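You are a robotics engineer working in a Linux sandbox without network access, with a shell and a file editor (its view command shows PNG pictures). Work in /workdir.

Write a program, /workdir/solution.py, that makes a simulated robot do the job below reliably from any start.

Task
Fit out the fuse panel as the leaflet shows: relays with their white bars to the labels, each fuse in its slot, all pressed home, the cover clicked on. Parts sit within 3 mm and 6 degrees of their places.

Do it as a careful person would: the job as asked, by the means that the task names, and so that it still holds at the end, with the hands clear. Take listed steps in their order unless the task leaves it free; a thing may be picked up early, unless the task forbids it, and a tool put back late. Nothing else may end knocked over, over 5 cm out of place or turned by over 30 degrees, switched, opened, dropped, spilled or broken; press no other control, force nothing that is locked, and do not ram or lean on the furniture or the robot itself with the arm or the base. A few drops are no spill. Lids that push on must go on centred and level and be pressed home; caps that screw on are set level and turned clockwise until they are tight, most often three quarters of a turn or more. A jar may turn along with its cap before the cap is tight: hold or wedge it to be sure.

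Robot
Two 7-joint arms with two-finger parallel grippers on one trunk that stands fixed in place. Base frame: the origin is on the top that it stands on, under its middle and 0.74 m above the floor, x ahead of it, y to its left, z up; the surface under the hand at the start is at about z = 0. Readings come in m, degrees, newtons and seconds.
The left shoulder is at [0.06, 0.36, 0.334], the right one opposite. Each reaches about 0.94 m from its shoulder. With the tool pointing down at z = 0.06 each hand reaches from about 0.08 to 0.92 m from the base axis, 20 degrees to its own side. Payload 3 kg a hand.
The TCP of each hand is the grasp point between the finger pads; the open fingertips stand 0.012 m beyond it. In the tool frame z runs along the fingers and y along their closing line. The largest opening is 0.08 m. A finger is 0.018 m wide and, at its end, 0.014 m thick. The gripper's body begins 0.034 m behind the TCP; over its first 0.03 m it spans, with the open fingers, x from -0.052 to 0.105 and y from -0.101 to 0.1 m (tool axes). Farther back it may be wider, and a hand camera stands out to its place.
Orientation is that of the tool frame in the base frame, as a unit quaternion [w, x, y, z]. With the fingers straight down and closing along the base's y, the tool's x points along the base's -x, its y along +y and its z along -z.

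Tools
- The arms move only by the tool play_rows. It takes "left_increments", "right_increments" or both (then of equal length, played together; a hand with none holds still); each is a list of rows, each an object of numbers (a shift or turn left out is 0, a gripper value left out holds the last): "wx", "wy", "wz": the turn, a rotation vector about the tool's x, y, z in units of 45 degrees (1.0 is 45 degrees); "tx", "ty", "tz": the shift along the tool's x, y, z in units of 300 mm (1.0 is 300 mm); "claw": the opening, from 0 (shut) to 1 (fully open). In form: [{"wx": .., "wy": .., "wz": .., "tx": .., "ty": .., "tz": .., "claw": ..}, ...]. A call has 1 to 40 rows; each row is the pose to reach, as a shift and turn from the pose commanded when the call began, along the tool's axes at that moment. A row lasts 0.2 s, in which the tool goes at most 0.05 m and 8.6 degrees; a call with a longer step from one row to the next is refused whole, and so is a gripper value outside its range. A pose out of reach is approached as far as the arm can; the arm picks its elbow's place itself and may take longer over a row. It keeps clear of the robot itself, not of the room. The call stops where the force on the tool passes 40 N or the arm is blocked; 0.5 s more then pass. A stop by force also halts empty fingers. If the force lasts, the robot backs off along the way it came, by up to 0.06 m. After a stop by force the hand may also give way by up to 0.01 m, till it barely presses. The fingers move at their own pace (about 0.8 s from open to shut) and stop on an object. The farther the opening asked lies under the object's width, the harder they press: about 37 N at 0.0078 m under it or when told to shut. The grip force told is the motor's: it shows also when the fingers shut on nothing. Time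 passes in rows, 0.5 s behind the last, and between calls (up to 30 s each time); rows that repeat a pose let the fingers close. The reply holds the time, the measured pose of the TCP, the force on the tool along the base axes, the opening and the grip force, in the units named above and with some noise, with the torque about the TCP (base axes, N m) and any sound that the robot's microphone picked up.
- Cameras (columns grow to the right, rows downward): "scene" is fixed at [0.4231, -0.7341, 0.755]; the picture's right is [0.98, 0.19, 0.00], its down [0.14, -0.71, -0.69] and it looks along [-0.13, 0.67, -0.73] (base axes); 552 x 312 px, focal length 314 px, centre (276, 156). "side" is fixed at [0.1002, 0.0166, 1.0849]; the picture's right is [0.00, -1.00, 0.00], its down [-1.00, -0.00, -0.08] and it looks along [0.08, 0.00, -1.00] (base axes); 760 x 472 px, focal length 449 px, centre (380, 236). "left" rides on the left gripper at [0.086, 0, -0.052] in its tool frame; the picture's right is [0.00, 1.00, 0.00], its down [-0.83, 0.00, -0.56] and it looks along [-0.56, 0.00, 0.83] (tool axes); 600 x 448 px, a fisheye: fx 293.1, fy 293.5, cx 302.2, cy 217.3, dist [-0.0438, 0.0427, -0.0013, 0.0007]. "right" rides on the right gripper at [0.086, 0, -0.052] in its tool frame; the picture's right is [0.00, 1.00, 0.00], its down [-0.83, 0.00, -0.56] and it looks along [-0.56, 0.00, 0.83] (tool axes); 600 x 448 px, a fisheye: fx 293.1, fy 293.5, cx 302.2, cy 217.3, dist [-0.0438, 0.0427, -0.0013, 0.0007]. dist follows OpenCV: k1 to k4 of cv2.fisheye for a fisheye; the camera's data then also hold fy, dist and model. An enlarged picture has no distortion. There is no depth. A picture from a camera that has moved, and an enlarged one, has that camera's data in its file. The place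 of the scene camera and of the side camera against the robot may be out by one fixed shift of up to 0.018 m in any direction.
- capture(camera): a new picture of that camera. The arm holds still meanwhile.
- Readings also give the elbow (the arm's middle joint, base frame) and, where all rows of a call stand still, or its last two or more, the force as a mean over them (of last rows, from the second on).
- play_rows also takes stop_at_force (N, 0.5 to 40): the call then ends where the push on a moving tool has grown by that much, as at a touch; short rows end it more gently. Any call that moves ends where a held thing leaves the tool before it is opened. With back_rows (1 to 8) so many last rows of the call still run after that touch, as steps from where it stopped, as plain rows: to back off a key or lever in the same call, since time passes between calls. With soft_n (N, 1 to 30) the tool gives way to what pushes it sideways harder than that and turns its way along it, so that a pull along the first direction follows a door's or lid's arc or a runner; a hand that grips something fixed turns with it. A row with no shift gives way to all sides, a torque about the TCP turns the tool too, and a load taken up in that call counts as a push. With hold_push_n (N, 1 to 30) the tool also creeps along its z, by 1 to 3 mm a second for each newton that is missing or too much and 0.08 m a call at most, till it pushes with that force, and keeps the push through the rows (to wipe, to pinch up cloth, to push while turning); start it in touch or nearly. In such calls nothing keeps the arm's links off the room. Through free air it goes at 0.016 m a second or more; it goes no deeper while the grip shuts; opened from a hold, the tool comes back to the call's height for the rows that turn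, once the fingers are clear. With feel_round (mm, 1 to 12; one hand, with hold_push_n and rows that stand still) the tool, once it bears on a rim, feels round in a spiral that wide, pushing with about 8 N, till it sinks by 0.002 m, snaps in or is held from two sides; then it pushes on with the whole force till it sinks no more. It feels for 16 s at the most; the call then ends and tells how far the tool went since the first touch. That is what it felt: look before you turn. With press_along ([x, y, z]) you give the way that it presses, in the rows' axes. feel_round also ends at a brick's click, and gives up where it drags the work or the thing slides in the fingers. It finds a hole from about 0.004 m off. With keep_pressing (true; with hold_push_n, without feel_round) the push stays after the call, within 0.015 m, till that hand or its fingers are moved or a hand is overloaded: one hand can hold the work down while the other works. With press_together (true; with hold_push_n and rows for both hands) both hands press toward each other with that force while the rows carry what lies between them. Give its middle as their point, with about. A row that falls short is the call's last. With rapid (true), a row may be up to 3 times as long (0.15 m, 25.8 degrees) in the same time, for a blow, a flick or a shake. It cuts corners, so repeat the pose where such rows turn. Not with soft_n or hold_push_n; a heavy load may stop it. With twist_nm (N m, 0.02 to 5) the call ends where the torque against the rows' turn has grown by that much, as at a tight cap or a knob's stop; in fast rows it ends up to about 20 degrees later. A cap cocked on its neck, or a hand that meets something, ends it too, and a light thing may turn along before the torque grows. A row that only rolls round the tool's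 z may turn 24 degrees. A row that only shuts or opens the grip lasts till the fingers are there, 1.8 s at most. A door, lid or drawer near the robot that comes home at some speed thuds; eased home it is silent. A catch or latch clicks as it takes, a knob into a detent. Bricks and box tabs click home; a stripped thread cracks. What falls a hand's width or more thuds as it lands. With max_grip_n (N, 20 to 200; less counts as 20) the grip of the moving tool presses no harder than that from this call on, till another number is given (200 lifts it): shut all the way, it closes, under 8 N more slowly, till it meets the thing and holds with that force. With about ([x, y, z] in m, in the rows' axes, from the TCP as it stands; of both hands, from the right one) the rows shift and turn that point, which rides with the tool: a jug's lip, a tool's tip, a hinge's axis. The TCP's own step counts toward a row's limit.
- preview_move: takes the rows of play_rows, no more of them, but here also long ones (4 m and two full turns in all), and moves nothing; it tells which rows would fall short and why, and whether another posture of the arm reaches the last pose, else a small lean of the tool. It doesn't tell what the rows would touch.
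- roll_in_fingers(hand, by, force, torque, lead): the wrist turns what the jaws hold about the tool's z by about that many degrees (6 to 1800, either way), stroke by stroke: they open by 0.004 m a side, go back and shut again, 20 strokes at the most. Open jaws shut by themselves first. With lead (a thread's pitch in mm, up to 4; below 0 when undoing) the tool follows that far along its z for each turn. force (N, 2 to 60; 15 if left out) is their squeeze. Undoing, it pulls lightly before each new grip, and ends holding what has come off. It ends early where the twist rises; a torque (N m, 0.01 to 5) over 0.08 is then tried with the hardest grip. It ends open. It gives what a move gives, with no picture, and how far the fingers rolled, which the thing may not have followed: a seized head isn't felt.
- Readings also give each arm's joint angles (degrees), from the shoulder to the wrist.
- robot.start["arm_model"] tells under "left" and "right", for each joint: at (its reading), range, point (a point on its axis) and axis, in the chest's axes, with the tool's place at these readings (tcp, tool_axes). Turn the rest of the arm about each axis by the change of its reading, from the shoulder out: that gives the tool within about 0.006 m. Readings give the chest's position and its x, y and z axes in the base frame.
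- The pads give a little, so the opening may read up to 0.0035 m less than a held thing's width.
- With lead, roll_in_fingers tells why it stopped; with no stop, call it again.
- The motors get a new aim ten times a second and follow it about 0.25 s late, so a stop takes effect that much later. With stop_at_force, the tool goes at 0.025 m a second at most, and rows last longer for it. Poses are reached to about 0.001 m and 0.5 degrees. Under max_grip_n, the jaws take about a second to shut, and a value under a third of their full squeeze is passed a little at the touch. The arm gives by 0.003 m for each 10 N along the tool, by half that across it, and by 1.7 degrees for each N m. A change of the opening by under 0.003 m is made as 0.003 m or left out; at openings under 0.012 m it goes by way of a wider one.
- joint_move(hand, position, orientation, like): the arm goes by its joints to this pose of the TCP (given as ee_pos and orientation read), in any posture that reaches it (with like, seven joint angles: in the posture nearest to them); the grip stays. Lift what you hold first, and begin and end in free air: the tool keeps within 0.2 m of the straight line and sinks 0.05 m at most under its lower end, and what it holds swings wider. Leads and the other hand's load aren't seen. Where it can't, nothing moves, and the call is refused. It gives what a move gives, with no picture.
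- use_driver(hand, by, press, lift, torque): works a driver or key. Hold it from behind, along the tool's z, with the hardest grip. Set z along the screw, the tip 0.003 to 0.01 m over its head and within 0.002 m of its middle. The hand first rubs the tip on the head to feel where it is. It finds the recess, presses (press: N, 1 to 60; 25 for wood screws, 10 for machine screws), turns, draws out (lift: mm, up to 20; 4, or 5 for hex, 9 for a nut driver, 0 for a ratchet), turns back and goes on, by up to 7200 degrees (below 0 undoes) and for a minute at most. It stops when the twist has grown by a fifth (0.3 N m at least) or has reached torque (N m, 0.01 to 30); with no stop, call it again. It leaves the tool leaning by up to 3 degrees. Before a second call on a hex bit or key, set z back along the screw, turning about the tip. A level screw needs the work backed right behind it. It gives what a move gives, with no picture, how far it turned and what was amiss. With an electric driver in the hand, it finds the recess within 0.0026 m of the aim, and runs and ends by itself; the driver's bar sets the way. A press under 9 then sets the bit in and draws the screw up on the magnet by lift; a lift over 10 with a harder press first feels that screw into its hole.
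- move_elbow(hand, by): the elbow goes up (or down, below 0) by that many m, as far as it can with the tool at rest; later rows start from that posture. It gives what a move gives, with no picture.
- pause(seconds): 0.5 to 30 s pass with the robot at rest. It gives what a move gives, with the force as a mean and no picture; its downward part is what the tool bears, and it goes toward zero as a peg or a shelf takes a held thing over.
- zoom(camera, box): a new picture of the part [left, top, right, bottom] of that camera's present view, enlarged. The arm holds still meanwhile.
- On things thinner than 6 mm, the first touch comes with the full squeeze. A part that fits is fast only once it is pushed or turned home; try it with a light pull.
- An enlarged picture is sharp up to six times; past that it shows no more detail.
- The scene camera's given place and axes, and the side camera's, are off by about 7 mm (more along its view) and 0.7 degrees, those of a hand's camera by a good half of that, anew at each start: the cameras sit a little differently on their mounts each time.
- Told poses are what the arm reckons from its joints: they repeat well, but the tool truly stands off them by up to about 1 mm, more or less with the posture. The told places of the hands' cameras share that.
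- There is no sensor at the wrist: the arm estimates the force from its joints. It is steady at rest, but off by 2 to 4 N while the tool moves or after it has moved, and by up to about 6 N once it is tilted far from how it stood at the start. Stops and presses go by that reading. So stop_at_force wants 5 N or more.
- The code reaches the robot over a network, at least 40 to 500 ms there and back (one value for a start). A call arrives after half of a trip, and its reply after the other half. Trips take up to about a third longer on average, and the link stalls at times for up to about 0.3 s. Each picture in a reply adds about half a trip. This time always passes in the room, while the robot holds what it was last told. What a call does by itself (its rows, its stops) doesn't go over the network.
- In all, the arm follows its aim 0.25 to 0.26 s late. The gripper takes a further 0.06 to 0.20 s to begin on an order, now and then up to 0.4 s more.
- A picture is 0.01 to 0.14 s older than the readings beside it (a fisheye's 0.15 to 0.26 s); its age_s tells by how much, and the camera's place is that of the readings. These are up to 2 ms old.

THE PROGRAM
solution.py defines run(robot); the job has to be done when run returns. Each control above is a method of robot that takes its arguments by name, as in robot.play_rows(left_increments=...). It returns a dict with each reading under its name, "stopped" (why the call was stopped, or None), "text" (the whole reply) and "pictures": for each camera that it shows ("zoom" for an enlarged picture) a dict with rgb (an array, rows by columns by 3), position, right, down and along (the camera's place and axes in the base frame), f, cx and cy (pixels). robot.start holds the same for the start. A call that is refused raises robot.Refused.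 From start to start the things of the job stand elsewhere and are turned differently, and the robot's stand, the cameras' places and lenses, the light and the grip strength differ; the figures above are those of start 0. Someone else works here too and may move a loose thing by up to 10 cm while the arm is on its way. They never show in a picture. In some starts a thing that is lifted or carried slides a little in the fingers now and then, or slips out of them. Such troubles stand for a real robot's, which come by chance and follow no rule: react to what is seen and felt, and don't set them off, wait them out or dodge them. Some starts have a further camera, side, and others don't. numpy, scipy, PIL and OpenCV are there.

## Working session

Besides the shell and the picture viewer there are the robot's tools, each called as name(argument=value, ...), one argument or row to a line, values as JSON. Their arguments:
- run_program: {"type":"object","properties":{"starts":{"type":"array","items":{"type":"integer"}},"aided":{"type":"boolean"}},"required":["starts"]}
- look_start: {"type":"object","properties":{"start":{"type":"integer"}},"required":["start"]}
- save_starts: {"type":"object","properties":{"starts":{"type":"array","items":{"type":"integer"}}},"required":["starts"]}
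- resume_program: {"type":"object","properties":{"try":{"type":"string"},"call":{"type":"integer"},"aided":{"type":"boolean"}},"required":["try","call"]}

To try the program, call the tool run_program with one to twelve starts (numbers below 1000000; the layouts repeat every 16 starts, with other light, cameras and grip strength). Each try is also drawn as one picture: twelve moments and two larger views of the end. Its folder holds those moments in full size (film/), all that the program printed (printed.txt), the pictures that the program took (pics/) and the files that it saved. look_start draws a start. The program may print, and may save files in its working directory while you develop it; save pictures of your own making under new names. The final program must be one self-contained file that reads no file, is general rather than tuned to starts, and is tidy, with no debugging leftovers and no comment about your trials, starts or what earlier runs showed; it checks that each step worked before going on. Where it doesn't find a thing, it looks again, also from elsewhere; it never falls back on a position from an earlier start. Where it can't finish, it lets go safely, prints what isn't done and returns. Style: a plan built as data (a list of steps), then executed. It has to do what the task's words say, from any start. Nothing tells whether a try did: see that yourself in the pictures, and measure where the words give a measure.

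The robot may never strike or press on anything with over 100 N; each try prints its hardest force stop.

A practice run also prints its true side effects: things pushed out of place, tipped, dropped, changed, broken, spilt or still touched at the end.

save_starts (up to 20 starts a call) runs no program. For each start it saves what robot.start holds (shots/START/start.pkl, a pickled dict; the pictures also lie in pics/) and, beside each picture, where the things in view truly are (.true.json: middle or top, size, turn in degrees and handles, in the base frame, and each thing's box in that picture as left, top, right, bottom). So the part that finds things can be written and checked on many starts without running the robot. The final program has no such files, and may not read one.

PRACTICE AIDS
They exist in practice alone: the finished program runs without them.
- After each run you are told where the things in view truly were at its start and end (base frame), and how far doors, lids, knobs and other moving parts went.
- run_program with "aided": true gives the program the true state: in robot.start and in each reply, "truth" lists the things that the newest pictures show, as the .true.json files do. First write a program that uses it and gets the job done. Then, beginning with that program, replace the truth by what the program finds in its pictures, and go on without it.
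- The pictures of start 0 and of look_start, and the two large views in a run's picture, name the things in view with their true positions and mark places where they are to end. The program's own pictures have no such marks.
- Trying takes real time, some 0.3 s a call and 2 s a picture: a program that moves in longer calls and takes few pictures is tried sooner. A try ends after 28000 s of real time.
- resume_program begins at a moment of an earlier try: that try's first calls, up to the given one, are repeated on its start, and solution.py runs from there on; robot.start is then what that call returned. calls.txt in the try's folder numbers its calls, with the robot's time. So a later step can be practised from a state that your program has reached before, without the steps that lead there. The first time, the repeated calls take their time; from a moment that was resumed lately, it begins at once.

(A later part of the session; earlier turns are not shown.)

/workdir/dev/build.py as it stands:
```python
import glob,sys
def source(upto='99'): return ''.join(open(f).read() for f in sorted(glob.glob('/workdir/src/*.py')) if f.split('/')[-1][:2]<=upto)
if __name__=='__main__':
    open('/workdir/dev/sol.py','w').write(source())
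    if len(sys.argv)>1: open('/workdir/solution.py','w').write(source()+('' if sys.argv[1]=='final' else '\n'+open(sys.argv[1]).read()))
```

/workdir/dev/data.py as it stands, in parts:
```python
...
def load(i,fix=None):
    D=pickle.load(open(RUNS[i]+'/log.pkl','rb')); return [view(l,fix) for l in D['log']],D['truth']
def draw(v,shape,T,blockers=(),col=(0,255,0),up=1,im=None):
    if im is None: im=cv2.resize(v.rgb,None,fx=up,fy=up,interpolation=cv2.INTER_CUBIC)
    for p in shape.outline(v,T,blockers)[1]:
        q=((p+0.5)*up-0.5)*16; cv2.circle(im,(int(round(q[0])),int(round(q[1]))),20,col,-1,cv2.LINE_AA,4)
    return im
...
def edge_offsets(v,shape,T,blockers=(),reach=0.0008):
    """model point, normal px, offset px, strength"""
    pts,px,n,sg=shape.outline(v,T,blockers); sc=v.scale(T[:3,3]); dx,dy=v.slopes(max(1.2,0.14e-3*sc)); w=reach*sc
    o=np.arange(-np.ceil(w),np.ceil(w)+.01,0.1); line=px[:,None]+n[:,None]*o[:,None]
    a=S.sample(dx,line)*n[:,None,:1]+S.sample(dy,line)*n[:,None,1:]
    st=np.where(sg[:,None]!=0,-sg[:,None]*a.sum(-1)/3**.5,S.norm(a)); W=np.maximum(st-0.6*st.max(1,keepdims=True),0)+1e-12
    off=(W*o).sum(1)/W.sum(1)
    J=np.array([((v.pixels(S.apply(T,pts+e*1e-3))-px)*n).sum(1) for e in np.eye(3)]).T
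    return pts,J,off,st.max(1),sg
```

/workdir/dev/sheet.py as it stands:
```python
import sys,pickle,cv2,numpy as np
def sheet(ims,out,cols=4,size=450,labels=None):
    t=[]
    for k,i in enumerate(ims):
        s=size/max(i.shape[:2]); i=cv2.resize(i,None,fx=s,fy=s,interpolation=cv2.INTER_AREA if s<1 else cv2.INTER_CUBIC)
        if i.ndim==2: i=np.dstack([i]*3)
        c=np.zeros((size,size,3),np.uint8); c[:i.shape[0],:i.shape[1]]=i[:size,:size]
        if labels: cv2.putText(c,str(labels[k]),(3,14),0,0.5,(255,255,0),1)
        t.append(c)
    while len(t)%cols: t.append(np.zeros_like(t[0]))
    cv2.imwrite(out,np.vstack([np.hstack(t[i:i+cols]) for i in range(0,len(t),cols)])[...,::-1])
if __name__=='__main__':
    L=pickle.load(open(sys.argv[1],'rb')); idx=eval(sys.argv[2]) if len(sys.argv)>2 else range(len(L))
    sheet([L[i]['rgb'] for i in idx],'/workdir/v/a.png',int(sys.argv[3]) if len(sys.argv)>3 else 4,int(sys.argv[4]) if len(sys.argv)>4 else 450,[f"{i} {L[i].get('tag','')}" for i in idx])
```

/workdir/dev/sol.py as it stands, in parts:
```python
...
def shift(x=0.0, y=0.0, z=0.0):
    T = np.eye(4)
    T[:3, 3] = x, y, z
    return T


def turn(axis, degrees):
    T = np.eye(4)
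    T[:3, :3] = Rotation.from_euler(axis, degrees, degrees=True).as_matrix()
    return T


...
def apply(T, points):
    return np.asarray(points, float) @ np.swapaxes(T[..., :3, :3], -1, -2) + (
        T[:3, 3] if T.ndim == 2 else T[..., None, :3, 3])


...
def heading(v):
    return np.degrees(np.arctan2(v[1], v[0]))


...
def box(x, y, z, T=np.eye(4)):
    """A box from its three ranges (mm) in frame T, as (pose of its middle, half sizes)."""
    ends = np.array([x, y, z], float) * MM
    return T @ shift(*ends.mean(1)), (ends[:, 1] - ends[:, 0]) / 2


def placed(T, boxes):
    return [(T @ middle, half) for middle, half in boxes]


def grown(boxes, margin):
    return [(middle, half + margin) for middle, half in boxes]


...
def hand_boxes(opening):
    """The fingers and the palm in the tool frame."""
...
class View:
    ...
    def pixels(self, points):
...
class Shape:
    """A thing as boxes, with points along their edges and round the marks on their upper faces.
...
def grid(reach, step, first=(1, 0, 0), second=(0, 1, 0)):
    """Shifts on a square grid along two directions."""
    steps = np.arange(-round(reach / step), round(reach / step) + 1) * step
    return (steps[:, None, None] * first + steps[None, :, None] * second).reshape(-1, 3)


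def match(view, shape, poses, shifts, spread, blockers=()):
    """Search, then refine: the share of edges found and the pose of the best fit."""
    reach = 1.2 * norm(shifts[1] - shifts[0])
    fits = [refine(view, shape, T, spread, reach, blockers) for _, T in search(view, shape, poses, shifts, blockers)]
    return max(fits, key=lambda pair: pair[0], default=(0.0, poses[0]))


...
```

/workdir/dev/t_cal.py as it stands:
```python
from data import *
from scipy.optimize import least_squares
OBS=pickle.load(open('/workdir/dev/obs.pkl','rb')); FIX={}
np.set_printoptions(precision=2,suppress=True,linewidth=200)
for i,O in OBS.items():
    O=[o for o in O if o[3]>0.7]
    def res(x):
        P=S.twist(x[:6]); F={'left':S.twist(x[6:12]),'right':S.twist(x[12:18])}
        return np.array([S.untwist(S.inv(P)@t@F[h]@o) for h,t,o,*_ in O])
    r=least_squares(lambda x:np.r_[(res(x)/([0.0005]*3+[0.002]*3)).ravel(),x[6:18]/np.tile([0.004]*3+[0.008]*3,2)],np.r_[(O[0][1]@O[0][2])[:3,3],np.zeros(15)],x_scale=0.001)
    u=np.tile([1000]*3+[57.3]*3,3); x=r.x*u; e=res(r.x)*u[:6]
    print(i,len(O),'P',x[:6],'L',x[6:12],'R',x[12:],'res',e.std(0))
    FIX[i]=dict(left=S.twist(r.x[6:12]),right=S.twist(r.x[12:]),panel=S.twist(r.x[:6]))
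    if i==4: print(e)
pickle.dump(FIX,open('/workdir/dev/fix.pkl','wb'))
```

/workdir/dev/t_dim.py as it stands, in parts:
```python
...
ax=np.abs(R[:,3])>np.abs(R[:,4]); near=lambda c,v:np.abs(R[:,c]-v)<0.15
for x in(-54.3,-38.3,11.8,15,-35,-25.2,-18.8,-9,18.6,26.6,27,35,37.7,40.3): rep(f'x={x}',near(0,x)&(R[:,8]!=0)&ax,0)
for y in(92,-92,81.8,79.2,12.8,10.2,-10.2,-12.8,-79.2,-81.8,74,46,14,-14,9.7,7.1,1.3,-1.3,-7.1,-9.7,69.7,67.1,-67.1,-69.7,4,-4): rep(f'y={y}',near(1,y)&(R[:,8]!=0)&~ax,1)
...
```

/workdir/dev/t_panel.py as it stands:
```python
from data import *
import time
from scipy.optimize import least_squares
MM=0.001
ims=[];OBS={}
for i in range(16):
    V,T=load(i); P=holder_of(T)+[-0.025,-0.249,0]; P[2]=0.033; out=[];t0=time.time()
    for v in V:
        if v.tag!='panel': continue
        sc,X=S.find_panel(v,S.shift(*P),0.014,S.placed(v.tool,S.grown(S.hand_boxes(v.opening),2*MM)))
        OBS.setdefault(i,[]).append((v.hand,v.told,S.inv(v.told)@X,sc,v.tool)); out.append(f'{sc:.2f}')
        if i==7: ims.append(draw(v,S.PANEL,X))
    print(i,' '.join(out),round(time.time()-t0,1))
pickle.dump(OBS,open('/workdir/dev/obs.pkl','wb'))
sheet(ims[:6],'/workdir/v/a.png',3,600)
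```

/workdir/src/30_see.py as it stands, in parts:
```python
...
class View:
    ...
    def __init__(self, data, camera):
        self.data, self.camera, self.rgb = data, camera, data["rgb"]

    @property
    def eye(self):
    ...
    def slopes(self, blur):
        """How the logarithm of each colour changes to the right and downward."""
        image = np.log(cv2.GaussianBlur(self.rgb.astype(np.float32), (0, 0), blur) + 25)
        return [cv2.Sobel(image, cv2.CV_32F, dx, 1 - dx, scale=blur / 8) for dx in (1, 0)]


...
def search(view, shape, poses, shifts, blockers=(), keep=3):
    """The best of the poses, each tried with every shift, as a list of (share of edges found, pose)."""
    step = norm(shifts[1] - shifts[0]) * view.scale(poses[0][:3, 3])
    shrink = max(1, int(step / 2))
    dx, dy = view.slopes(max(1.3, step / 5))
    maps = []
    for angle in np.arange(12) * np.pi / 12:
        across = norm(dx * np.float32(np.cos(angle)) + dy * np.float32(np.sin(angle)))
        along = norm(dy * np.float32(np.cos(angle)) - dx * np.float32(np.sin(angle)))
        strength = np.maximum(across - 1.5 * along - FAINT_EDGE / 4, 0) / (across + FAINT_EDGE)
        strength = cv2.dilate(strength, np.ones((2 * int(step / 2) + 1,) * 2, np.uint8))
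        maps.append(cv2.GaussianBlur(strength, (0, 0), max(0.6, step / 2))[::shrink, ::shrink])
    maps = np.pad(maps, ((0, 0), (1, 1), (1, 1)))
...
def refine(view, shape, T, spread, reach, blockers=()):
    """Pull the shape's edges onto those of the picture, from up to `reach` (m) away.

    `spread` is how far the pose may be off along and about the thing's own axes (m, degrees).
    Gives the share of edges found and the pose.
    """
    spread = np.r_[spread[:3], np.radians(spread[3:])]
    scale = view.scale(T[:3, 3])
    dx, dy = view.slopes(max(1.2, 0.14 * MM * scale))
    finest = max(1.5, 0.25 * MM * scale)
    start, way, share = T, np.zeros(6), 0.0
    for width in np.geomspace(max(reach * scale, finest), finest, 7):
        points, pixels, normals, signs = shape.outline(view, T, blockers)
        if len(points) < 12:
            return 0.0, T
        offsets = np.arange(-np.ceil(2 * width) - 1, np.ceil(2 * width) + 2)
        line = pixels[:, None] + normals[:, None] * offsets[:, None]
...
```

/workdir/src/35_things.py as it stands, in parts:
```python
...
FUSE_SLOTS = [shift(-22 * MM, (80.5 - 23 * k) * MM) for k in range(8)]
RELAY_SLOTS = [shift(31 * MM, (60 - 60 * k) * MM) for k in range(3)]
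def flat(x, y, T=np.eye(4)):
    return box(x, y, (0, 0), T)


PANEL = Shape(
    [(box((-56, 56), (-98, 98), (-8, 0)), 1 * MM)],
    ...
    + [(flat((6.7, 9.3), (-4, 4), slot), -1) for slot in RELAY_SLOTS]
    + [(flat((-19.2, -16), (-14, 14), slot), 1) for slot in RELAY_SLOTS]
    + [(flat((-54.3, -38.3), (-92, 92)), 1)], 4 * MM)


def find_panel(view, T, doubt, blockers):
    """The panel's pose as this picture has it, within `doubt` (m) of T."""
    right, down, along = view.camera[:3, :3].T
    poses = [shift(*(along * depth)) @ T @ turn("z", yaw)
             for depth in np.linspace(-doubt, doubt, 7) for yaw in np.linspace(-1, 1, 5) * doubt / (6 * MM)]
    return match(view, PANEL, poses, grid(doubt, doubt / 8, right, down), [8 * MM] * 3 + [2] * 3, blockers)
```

View /workdir/v/a.png

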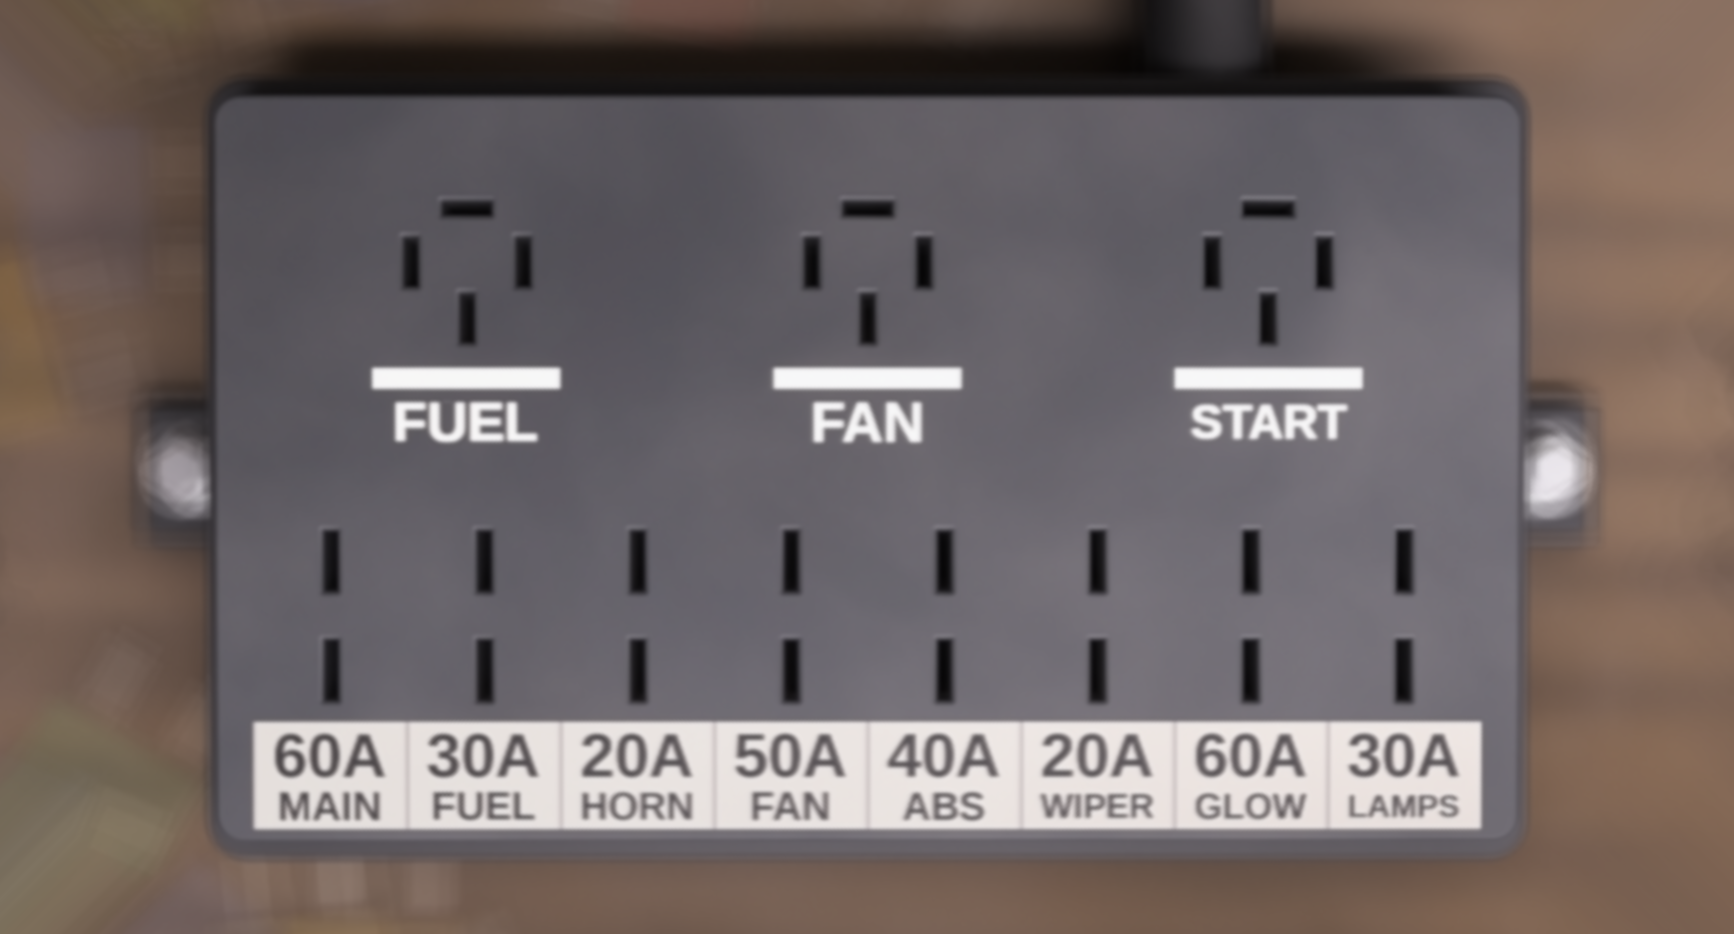

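```bash
cd /workdir && python3 - <<'E'
s=open('/workdir/src/30_see.py').read()
s=s.replace('''        """How the logarithm of each colour changes to the right and downward."""
        image = np.log(cv2.GaussianBlur(self.rgb.astype(np.float32), (0, 0), blur) + 25)
        return [cv2.Sobel(image, cv2.CV_32F, dx, 1 - dx, scale=blur / 8) for dx in (1, 0)]
''','''        """How each colour changes to the right and downward, against its level nearby."""
        if blur not in self.known_slopes:
            image = cv2.GaussianBlur(self.rgb.astype(np.float32), (0, 0), blur)
            level = cv2.blur(image, (int(16 * blur) | 1,) * 2) + 25
            self.known_slopes[blur] = [cv2.Sobel(image, cv2.CV_32F, dx, 1 - dx, scale=blur / 8) / level
                                       for dx in (1, 0)]
        return self.known_slopes[blur]
''')
s=s.replace('''        self.data, self.camera, self.rgb = data, camera, data["rgb"]
''','''        self.data, self.camera, self.rgb = data, camera, data["rgb"]
        self.known_slopes = {}
''')
s=s.replace("view.slopes(max(1.3, step / 5))","view.slopes(round(max(1.3, step / 5), 1))").replace("view.slopes(max(1.2, 0.14 * MM * scale))","view.slopes(round(max(1.3, 0.14 * MM * scale), 1))")
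open('/workdir/src/30_see.py','w').write(s)
s=open('/workdir/src/35_things.py').read()
s=s.replace("flat((-19.2, -16), (-14, 14), slot)","flat((-19.2, -16), (-14, 14), slot @ shift(z=0.5 * MM))").replace("flat((-54.3, -38.3), (-92, 92))","flat((-54, -38), (-92, 92), shift(z=0.5 * MM))")
open('/workdir/src/35_things.py','w').write(s)
E
python3 dev/build.py; cd dev; sed -i 's/-54.3,-38.3/-54,-38/' t_dim.py; sed -i 's/dx,dy=v.slopes(max(1.2,0.14e-3\*sc))/dx,dy=v.slopes(round(max(1.3,0.14e-3*sc),1))/' data.py; python3 t_panel.py >/dev/null; python3 t_dim.py | paste - - - ; python3 t_cal.py | grep P
```

```text
x=-54 8555 inplane -0.10 z 0.34	x=-38 8556 inplane 0.11 z 0.09	x=11.8 3906 inplane 0.11 z -0.11
x=15 3906 inplane 0.11 z -0.11	x=-35 2976 inplane -0.05 z 0.27	x=-25.2 2976 inplane -0.47 z -0.11
x=-18.8 2976 inplane 0.10 z 0.18	x=-9 2976 inplane -0.34 z -0.26	x=18.6 1116 inplane 0.02 z -0.01
x=26.6 1116 inplane -0.35 z -0.48	x=27 2232 inplane 0.00 z -0.04	x=35 2232 inplane -0.32 z -0.52
x=37.7 1116 inplane -0.02 z -0.18	x=40.3 1116 inplane -0.25 z -0.52	y=92 744 inplane 0.01 z 0.01
y=-92 744 inplane 0.03 z 0.08	y=81.8 744 inplane -0.12 z -0.12	y=79.2 744 inplane 0.10 z -0.09
y=12.8 744 inplane -0.16 z -0.22	y=10.2 744 inplane 0.12 z -0.14	y=-10.2 744 inplane -0.15 z -0.23
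y=-12.8 744 inplane 0.12 z -0.09	y=-79.2 744 inplane -0.12 z -0.19	y=-81.8 744 inplane 0.12 z 0.10
y=74 372 inplane 0.17 z 0.15	y=46 372 inplane -0.04 z 0.07	y=14 372 inplane 0.18 z 0.10
y=-14 372 inplane -0.05 z 0.12	y=9.7 372 inplane -0.14 z 0.01	y=7.1 372 inplane 0.09 z 0.07
y=1.3 372 inplane -0.15 z -0.07	y=-1.3 372 inplane 0.13 z 0.04	y=-7.1 372 inplane -0.12 z -0.02
y=-9.7 372 inplane 0.12 z 0.09	y=69.7 372 inplane -0.14 z 0.10	y=67.1 372 inplane 0.10 z -0.02
y=-67.1 372 inplane -0.11 z -0.11	y=-69.7 372 inplane 0.13 z 0.19	y=4 372 inplane -0.20 z -0.04
y=-4 372 inplane 0.14 z 0.10	top x1 9108 inplane -0.03 z 0.08	top y1 5204 inplane -0.04 z 0.14
top x-1 9106 inplane 0.39 z -1.05	top y-1 5201 inplane 0.03 z 0.17	
0 12 P [310.03 -70.93  33.52  -0.09   0.15  -0.03] L [-3.37  3.25 -2.13  0.35  0.16  0.23] R [-3.51  1.03  1.15 -0.14 -0.23  0.15] res [0.51 0.34 0.26 0.1  0.3  0.1 ]
1 12 P [310.57 -69.96  33.52  -0.04   0.08   0.05] L [-2.57 -1.57  0.1  -0.16 -0.32  0.06] R [-2.11 -2.84  6.18  0.22  0.01 -0.51] res [0.59 0.5  0.31 0.1  0.28 0.09]
2 12 P [ 310.82 -169.49   33.17    0.03    0.01    0.27] L [-3.69 -4.78 -6.3   0.29  0.21 -0.1 ] R [ 1.27  1.37  1.97 -0.38  0.07  0.22] res [0.48 0.23 0.25 0.06 0.25 0.03]
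3 11 P [ 310.51 -269.43   35.52    0.01    0.13   -0.29] L [-2.29  0.92  0.22  0.15  0.11  0.52] R [ 0.67  1.07  2.69 -0.17 -0.39  0.58] res [0.61 0.49 0.38 0.1  0.2  0.08]
4 12 P [ 310.91 -169.57   34.06    0.09    0.08    0.28] L [-0.37  2.51  0.79  0.02 -0.08 -0.29] R [-1.81  5.02  1.48  0.29 -0.2  -0.8 ] res [0.69 1.09 0.46 0.12 0.23 0.11]
5 12 P [ 310.68 -119.75   34.29    0.02    0.02    0.12] L [-1.23  0.82  0.83  0.1  -0.17  0.35] R [ 3.3   0.96 -2.51  0.31 -0.33  0.02] res [0.85 0.7  0.37 0.13 0.27 0.11]
6 11 P [ 309.39 -270.55   33.18   -0.03    0.01   -0.16] L [ 1.33 -2.27  4.09  0.35  0.19  0.33] R [ 1.79 -1.3   5.73  0.22 -0.21  0.44] res [0.39 0.62 0.33 0.09 0.18 0.08]
7 12 P [ 310.23 -170.55   33.81    0.05    0.09    0.1 ] L [ -2.74   2.63 -10.21  -0.06  -0.01  -0.25] R [ 0.77  2.93  6.38  0.01 -0.39 -0.12] res [0.9  0.26 0.2  0.06 0.23 0.05]
8 12 P [310.04  30.01  33.53   0.1    0.04   0.05] L [-2.67  3.68  2.42  0.14  0.01  0.23] R [-0.56  1.28  8.36  0.    0.2  -0.44] res [0.92 0.46 0.46 0.1  0.26 0.15]
9 12 P [ 309.66 -170.27   33.81    0.05    0.14    0.03] L [-1.26 -2.12  1.62  0.64  0.06  0.56] R [-1.11 -4.21  0.39 -0.07  0.41 -0.28] res [0.55 0.32 0.26 0.07 0.26 0.06]
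10 11 P [ 260.31 -269.73   34.32   -0.17    0.15   -0.1 ] L [-1.37  0.97 -0.24 -0.26 -0.13  0.02] R [ 1.47  0.01 10.64 -0.07 -0.02 -0.23] res [0.69 0.6  0.32 0.21 0.23 0.15]
11 11 P [ 310.18 -270.22   31.67   -0.01   -0.01   -0.27] L [ 1.24 -1.1  -4.19  0.08 -0.16  0.28] R [-1.2  -1.07 11.96  0.32 -0.71  0.6 ] res [0.71 0.65 0.38 0.09 0.21 0.09]
12 10 P [ 310.15 -369.57   31.89   -0.01    0.11    0.07] L [-3.7  -0.99  4.13  0.12  0.19 -0.18] R [-0.02 -1.46 -2.53 -0.06  0.12 -0.19] res [0.98 0.6  0.36 0.09 0.26 0.06]
13 12 P [ 309.24 -170.21   32.85   -0.09    0.08   -0.07] L [ 1.86  4.81 10.84 -0.16 -0.28  0.24] R [ 0.64 -3.32 -0.7   0.47 -0.53 -0.1 ] res [0.42 0.57 0.18 0.1  0.19 0.09]
14 12 P [ 309.92 -170.62   34.19   -0.13    0.15   -0.03] L [-1.84  0.46  1.61  0.29  0.26  0.35] R [-3.89  0.5   8.98  0.29  0.19 -0.11] res [0.77 0.29 0.17 0.14 0.27 0.12]
15 12 P [ 310.73 -169.99   33.37   -0.08    0.02   -0.07] L [-0.97 -2.55 10.13  0.3   0.36  0.14] R [-0.11 -1.7   1.11  0.19  0.04 -0.25] res [0.29 0.3  0.29 0.11 0.26 0.04]
```

```bash
cd /workdir && python3 - <<'E'
s=open('/workdir/src/35_things.py').read()
i=s.index('PANEL = Shape('); j=s.index('def find_panel')
s=s[:i]+'''PANEL = Shape([], (
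    [(flat((x - 4.85, x + 4.55), (-1.2, 1.2), slot), -1) for slot in FUSE_SLOTS for x in (-8.1, 8.1)]
    + [(flat((x - 4, x + 3.7), (y - 1.2, y + 1.2), slot), -1) for slot in RELAY_SLOTS
       for x, y in ((-8.4, 0), (0, 8.4), (0, -8.4))]
    + [(flat((6.7, 9.05), (-3.85, 3.85), slot), -1) for slot in RELAY_SLOTS]
    + [(flat((-19.1, -15.9), (-14.1, 14.1), slot @ shift(z=0.5 * MM)), 1) for slot in RELAY_SLOTS]
    + [(flat((-54, -38), (-92, 92), shift(z=0.6 * MM)), 1)]), 4 * MM)


'''+s[j:]
open('/workdir/src/35_things.py','w').write(s)
E
python3 dev/build.py; cd dev; python3 t_panel.py |head -4; python3 t_cal.py | grep P | head -8
python3 - <<'E'
from data import *
ims=[]
for i in range(16):
    V,T=load(i)
    for v in V:
        if v.tag=='part' and 'relay' in v.truth['name']:
            p=v.pixels(np.array(v.truth['centre'])).astype(int); 
            ims.append(v.rgb[100:500,100:500]); t=v.truth
print(t,len(ims))
sheet(ims[:40],'/workdir/v/a.png',8,240)
E
```

```text
0 0.98 0.99 0.98 0.99 0.98 0.96 0.98 0.99 0.96 0.99 0.99 0.97 5.1
1 0.97 0.98 0.97 0.98 0.98 0.95 0.97 0.98 0.95 0.99 0.99 0.97 5.0
2 0.98 0.99 0.97 0.99 0.99 0.95 0.98 0.99 0.95 0.98 0.98 0.97 5.0
3 0.97 0.98 0.97 0.98 0.98 0.95 0.98 0.99 0.98 0.99 0.98 4.6
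0 12 P [310.04 -70.92  33.49  -0.07   0.26  -0.02] L [-3.4   3.26 -2.06  0.35  0.17  0.23] R [-3.62  1.02  1.22 -0.15 -0.2   0.16] res [0.5  0.34 0.23 0.09 0.16 0.11]
1 12 P [310.57 -69.95  33.49  -0.03   0.15   0.15] L [-2.73 -1.32  0.05 -0.1  -0.28 -0.02] R [-2.31 -2.73  6.17  0.24  0.06 -0.59] res [0.59 0.51 0.25 0.11 0.16 0.11]
2 12 P [ 310.81 -169.49   33.16    0.03    0.09    0.15] L [-3.42 -4.82 -6.28  0.27  0.15  0.  ] R [ 1.47  1.73  1.93 -0.3   0.02  0.33] res [0.48 0.22 0.2  0.05 0.12 0.03]
3 11 P [ 310.56 -269.42   35.7     0.06    0.21   -0.07] L [-2.76  1.08  0.11  0.16  0.23  0.33] R [ 0.17  1.33  2.55 -0.13 -0.26  0.38] res [0.6  0.49 0.28 0.08 0.11 0.06]
4 12 P [ 310.92 -169.56   33.98    0.09    0.14    0.22] L [-0.17  2.46  0.83  0.01 -0.13 -0.24] R [-1.73  5.17  1.55  0.33 -0.22 -0.75] res [0.69 1.09 0.42 0.11 0.16 0.1 ]
5 12 P [ 310.68 -119.74   34.26    0.04    0.1     0.07] L [-1.    0.85  0.87  0.1  -0.22  0.4 ] R [ 3.35  1.05 -2.53  0.32 -0.34  0.08] res [0.85 0.7  0.33 0.11 0.13 0.1 ]
6 11 P [ 309.42 -270.56   33.15    0.      0.08   -0.1 ] L [ 1.33 -2.31  4.13  0.34  0.19  0.27] R [ 1.55 -1.09  5.77  0.26 -0.15  0.38] res [0.39 0.61 0.3  0.06 0.07 0.08]
7 12 P [ 310.23 -170.54   33.77    0.03    0.14    0.05] L [ -2.56   2.55 -10.15  -0.07  -0.05  -0.2 ] R [ 0.81  3.13  6.4   0.05 -0.4  -0.07] res [0.87 0.25 0.16 0.06 0.09 0.04]
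{'name': 'grey relay', 'centre': [0.384, -0.043, 0.014], 'size': [0.028, 0.028, 0.037], 'yaw': -75.0, 'tilt': 90, 'foot_top_z': [0.0, 0.028]} 48
```

View /workdir/v/a.png

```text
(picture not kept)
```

```bash
cd /workdir && cat >> src/35_things.py <<'E'
class Kind:
    """A fuse or a relay. Its frame is that of its slot, moved to the middle of its body."""

    def __init__(self, name, body, radius, legs, marks=()):
        self.name, self.half = name, np.array(body) * MM / 2
        ends = np.outer(body, [-0.5, 0.5])
        self.shape = Shape([(box(*ends), radius * MM)] + [(box(*leg), 0) for leg in legs], marks, 1.5 * MM)
        self.body, self.legs = self.shape.boxes[0], self.shape.boxes[1:]
        self.leg_length = 2 * self.legs[0][1][2]


FUSE = Kind("fuse", (29, 8.9, 21.6), 0.6, [((x - 4, x + 4), (-0.4, 0.4), (-23.5, -10.8)) for x in (-8.1, 8.1)])
RELAY = Kind("relay", (28, 28, 25), 0.9,
             [((x - 3.15, x + 3.15), (y - 0.4, y + 0.4), (-24, -12.5)) for x, y in ((-8.4, 0), (0, 8.4), (0, -8.4))]
             + [((7.6, 8.4), (-3.15, 3.15), (-24, -12.5))],
             [(flat((-12.3, -8.3), (-11, 11), shift(z=12.5 * MM)), 1)])


E
python3 dev/build.py; cd dev; python3 t_cal.py >/dev/null; cat > t_part.py <<'E'
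from data import *
import time
MM=0.001
FIX=pickle.load(open('/workdir/dev/fix.pkl','rb')); ims=[];OUT=[];t0=time.time()
np.set_printoptions(precision=2,suppress=True,linewidth=200)
def fit(v,K,c,bl):
    rolls=(90,) if K is S.FUSE else (90,-90)
    poses=[S.shift(c[0],c[1],K.half[1])@S.turn('z',a)@S.turn('x',r) for a in range(0,360,6) for r in rolls]
    return S.match(v,K.shape,poses,S.grid(0.014,0.001),[3*MM,1.5*MM,3*MM,1,6,1],bl)
for i in range(16):
    V,T=load(i,FIX[i])
    for k,v in enumerate(V):
        if v.tag!='part': continue
        t=v.truth; K,O=(S.FUSE,S.RELAY) if 'fuse' in t['name'] else (S.RELAY,S.FUSE); bl=S.placed(v.tool,S.grown(S.hand_boxes(v.opening),2*MM))
        c=np.array(t['centre']); sc,X=fit(v,K,c,bl); so,_=fit(v,O,c,bl)
        mid=S.apply(X,[0,0,-K.leg_length/2]); dy=(S.heading(X[:3,2])-t['yaw']+90)%180-90
        OUT.append((i,k,K.name,sc,so,X,(mid-c)*1000,dy))
        if sc<0.75 or so>sc-0.15 or np.abs(mid-c)[:2].max()>0.003 or abs(dy)>2.5: print(i,k,t['name'],'%.2f %.2f'%(sc,so),(mid-c)*1000,round(dy,1)); ims.append(draw(v,K.shape,X)[100:500,100:500])
print(time.time()-t0,len(OUT)); pickle.dump(OUT,open('parts.pkl','wb'))
for n in('fuse','relay'):
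    o=[x for x in OUT if x[2]==n]; print(n,np.percentile([x[3] for x in o],[0,10,50]),np.percentile([x[4] for x in o],[50,90,100]),np.mean([x[6] for x in o],0),np.std([x[6] for x in o],0),[round(x[5][2,1]) for x in o] if n=='relay' else '')
sheet(ims[:24],'/workdir/v/a.png',6,300)
E
python3 t_part.py
```

```text
0 4 green fuse 0.66 0.27 [ 0.69 -1.42  0.22] 0.6
0 6 red fuse 0.71 0.25 [-0.18 -0.62  0.65] -0.3
0 9 green fuse 0.65 0.41 [ 0.52 -0.5   0.36] 0.3
0 21 blue fuse 0.53 0.25 [-0.66  0.3   0.52] 0.6
0 22 grey relay 0.70 0.38 [-1.01 -0.12 -0.05] 0.8
1 3 green fuse 0.70 0.30 [-0.26  1.12  0.21] -0.2
1 6 yellow fuse 0.74 0.34 [-1.25  1.36  0.55] 0.3
1 7 orange fuse 0.77 0.33 [-4.87  0.74  0.41] 1.0
1 9 blue fuse 0.70 0.29 [0.01 0.73 0.88] 0.3
1 10 brown relay 0.68 0.35 [ 0.85  0.6  -0.2 ] 0.3
1 21 grey relay 0.74 0.43 [-3.04  0.45 -0.24] 0.8
2 3 green fuse 0.64 0.23 [ 1.51 -0.03  0.57] -0.2
2 5 brown relay 0.69 0.48 [-0.71  0.66  0.07] 1.2
2 14 orange fuse 0.53 0.27 [ 1.03 -0.2   0.69] -0.4
2 17 green fuse 0.56 0.16 [2.2  0.43 0.25] 1.2
2 18 yellow fuse 0.70 0.35 [ 1.46 -0.33  0.79] 0.8
2 22 grey relay 0.69 0.41 [2.16 0.15 0.3 ] -1.8
3 4 grey relay 0.75 0.31 [0.48 0.75 0.32] 0.5
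3 19 yellow fuse 0.73 0.30 [ 0.8  -1.32  0.66] -0.3
3 20 blue fuse 0.60 0.22 [-0.09 -0.88  0.23] 1.1
4 6 blue fuse 0.52 0.28 [ 0.8  -0.25  0.26] 1.0
4 17 red fuse 0.68 0.21 [ 1.89 -1.1   0.18] 0.6
4 20 grey relay 0.65 0.41 [ 3.17 -0.89  0.28] -0.3
4 21 grey relay 0.67 0.40 [ 1.79 -0.6  -0.72] 0.1
5 3 green fuse 0.67 0.22 [0.47 0.06 0.54] 1.0
5 4 yellow fuse 0.69 0.27 [0.38 1.47 0.49] 0.2
5 5 blue fuse 0.74 0.23 [0.92 1.04 0.67] -0.0
5 7 brown relay 0.64 0.41 [1.05 1.25 0.16] 2.2
5 19 orange fuse 0.72 0.35 [ 2.85 -0.94  0.55] -0.7
5 20 yellow fuse 0.46 0.30 [ 1.21 -0.9   0.46] -0.4
5 21 grey relay 0.71 0.41 [ 2.21 -0.49 -0.09] -0.1
5 22 grey relay 0.72 0.34 [ 1.9  -1.2  -0.24] 0.4
6 3 yellow fuse 0.70 0.35 [-0.08 -1.06  0.24] -0.1
6 5 brown relay 0.67 0.40 [-0.74 -0.2  -0.21] -0.3
6 14 green fuse 0.73 0.27 [-1.64 -1.06  0.08] -0.3
6 17 blue fuse 0.70 0.28 [-0.92  0.14  0.38] 0.4
6 18 green fuse 0.59 0.26 [-0.98  0.35  0.29] 0.6
6 22 grey relay 0.73 0.39 [-0.97 -0.42 -0.2 ] -0.7
7 3 yellow fuse 0.67 0.26 [1.56 0.43 0.42] -0.5
7 6 grey relay 0.62 0.40 [ 1.26 -0.61  0.22] 0.9
7 7 grey relay 0.74 0.38 [ 1.08 -0.2   0.82] -0.4
7 8 brown relay 0.66 0.31 [ 2.05 -0.41 -0.01] 0.7
7 20 red fuse 0.65 0.29 [ 0.63 -1.44  0.33] -0.0
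7 21 blue fuse 0.73 0.26 [-0.69 -0.54 -0.08] 0.5
7 22 green fuse 0.72 0.26 [-0.89 -0.7   0.63] 0.0
8 4 green fuse 0.68 0.39 [ 1.09 -0.38  0.59] -0.3
8 5 yellow fuse 0.72 0.24 [ 1.1  -0.64  0.54] -0.4
8 7 yellow fuse 0.71 0.26 [ 0.45 -0.07  0.37] -0.4
8 8 grey relay 0.72 0.31 [ 1.58 -0.16  0.24] -0.2
8 9 grey relay 0.59 0.39 [ 0.08 -0.12 -0.16] 0.7
8 22 green fuse 0.51 0.27 [-0.28 -0.17  0.45] 0.4
9 2 red fuse 0.71 0.27 [-1.01 -0.26  0.53] -0.1
9 3 orange fuse 0.74 0.22 [-0.68 -0.75  0.5 ] -0.2
9 4 yellow fuse 0.70 0.30 [-0.05 -1.12  0.24] 0.6
9 5 grey relay 0.71 0.47 [ 0.52 -1.39 -0.11] 0.1
9 6 brown relay 0.74 0.27 [-0.12 -0.59  0.03] 1.0
9 19 yellow fuse 0.59 0.29 [-2.01 -0.16  0.25] 0.1
9 20 blue fuse 0.75 0.42 [-1.71  0.77  0.86] 0.2
9 21 green fuse 0.60 0.23 [-1.5   0.83  0.36] -0.0
9 22 grey relay 0.67 0.37 [-1.29 -0.16  0.91] -0.2
10 3 red fuse 0.62 0.27 [1.29 1.22 0.56] 0.2
10 5 grey relay 0.69 0.43 [0.35 1.37 0.44] 0.3
10 15 green fuse 0.71 0.33 [1.79 0.93 0.93] 0.1
10 18 blue fuse 0.67 0.27 [0.51 0.01 0.34] 0.4
10 19 yellow fuse 0.43 0.34 [1.72 0.34 0.29] 51.2
10 20 yellow fuse 0.70 0.42 [0.95 0.62 0.48] 0.1
10 21 blue fuse 0.61 0.26 [0.37 0.41 0.35] 1.0
10 22 grey relay 0.70 0.37 [0.99 0.22 0.08] 0.1
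11 3 yellow fuse 0.58 0.42 [-0.45 -1.05  0.66] -0.0
11 4 green fuse 0.57 0.38 [-0.2  -0.91  0.47] -0.4
11 5 grey relay 0.73 0.38 [ 0.85 -0.5   0.39] -0.5
11 6 grey relay 0.70 0.31 [-0.25  0.17 -0.08] 0.3
11 17 blue fuse 0.64 0.21 [-0.11 -0.1   0.03] 0.4
11 19 red fuse 0.66 0.25 [0.28 0.84 0.36] 1.0
11 21 blue fuse 0.67 0.23 [-0.08  0.09  0.52] 0.2
12 3 yellow fuse 0.66 0.35 [-2.52  1.67  0.25] -0.2
12 4 red fuse 0.73 0.36 [-1.66  0.82  0.32] -0.0
12 12 green fuse 0.71 0.35 [ 1.   -0.29  0.19] -1.0
12 13 yellow fuse 0.70 0.28 [0.49 0.08 0.13] -0.1
12 18 orange fuse 0.70 0.20 [ 0.58 -0.48  0.2 ] -0.1
12 19 blue fuse 0.59 0.26 [0.24 0.05 0.42] 0.9
13 3 yellow fuse 0.73 0.30 [-0.51 -0.63  0.27] 0.3
13 4 orange fuse 0.66 0.27 [-0.61 -0.32  0.2 ] -0.8
13 5 yellow fuse 0.68 0.27 [-1.97 -0.67  0.26] -0.4
13 6 blue fuse 0.52 0.32 [-0.53 -2.06  0.74] -0.1
13 7 grey relay 0.67 0.40 [-1.31 -1.22 -0.32] 0.3
13 18 blue fuse 0.75 0.32 [-0.92  0.95  0.3 ] 64.4
13 21 grey relay 0.74 0.33 [-1.06  0.53 -0.25] -0.7
13 22 brown relay 0.71 0.43 [-0.03  0.63  0.52] -0.5
14 2 yellow fuse 0.67 0.25 [ 0.26 -0.28  0.6 ] -0.0
14 5 yellow fuse 0.60 0.26 [-1.24 -0.85  0.57] -0.4
14 6 grey relay 0.65 0.35 [ 0.83 -0.56  0.64] 0.1
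14 19 green fuse 0.74 0.20 [-0.95  0.6   0.53] -0.1
14 21 green fuse 0.63 0.32 [-1.87 -0.03  0.47] 0.6
14 22 grey relay 0.67 0.38 [-0.67 -0.75  0.24] 0.7
15 2 blue fuse 0.74 0.32 [ 0.37 -0.8   0.39] -0.3
15 3 yellow fuse 0.68 0.22 [ 0.86 -0.42  0.18] -0.6
15 4 orange fuse 0.74 0.29 [ 1.47 -1.14  0.65] -0.1
15 5 grey relay 0.74 0.46 [ 0.07  0.81 -0.17] 0.1
15 15 red fuse 0.59 0.31 [ 2.43 -0.48  0.55] -0.6
15 16 green fuse 0.69 0.41 [ 1.89 -1.02  0.52] 0.4
15 20 yellow fuse 0.65 0.27 [ 2.63 -0.82  0.44] -0.8
258.1054697036743 175
fuse [0.43 0.59 0.74] [0.31 0.41 0.62] [ 0.18 -0.07  0.47] [1.26 0.84 0.22] 
relay [0.59 0.66 0.73] [0.4  0.48 0.62] [ 0.29 -0.06  0.  ] [1.23 0.79 0.38] [-1, -1, -1, -1, -1, -1, -1, -1, -1, -1, -1, -1, -1, -1, -1, -1, -1, -1, -1, -1, -1, -1, -1, -1, -1, -1, -1, -1, -1, -1, -1, -1, -1, -1, -1, -1, -1, -1, -1, -1, -1, -1, -1, -1, -1, -1, -1, -1]
```

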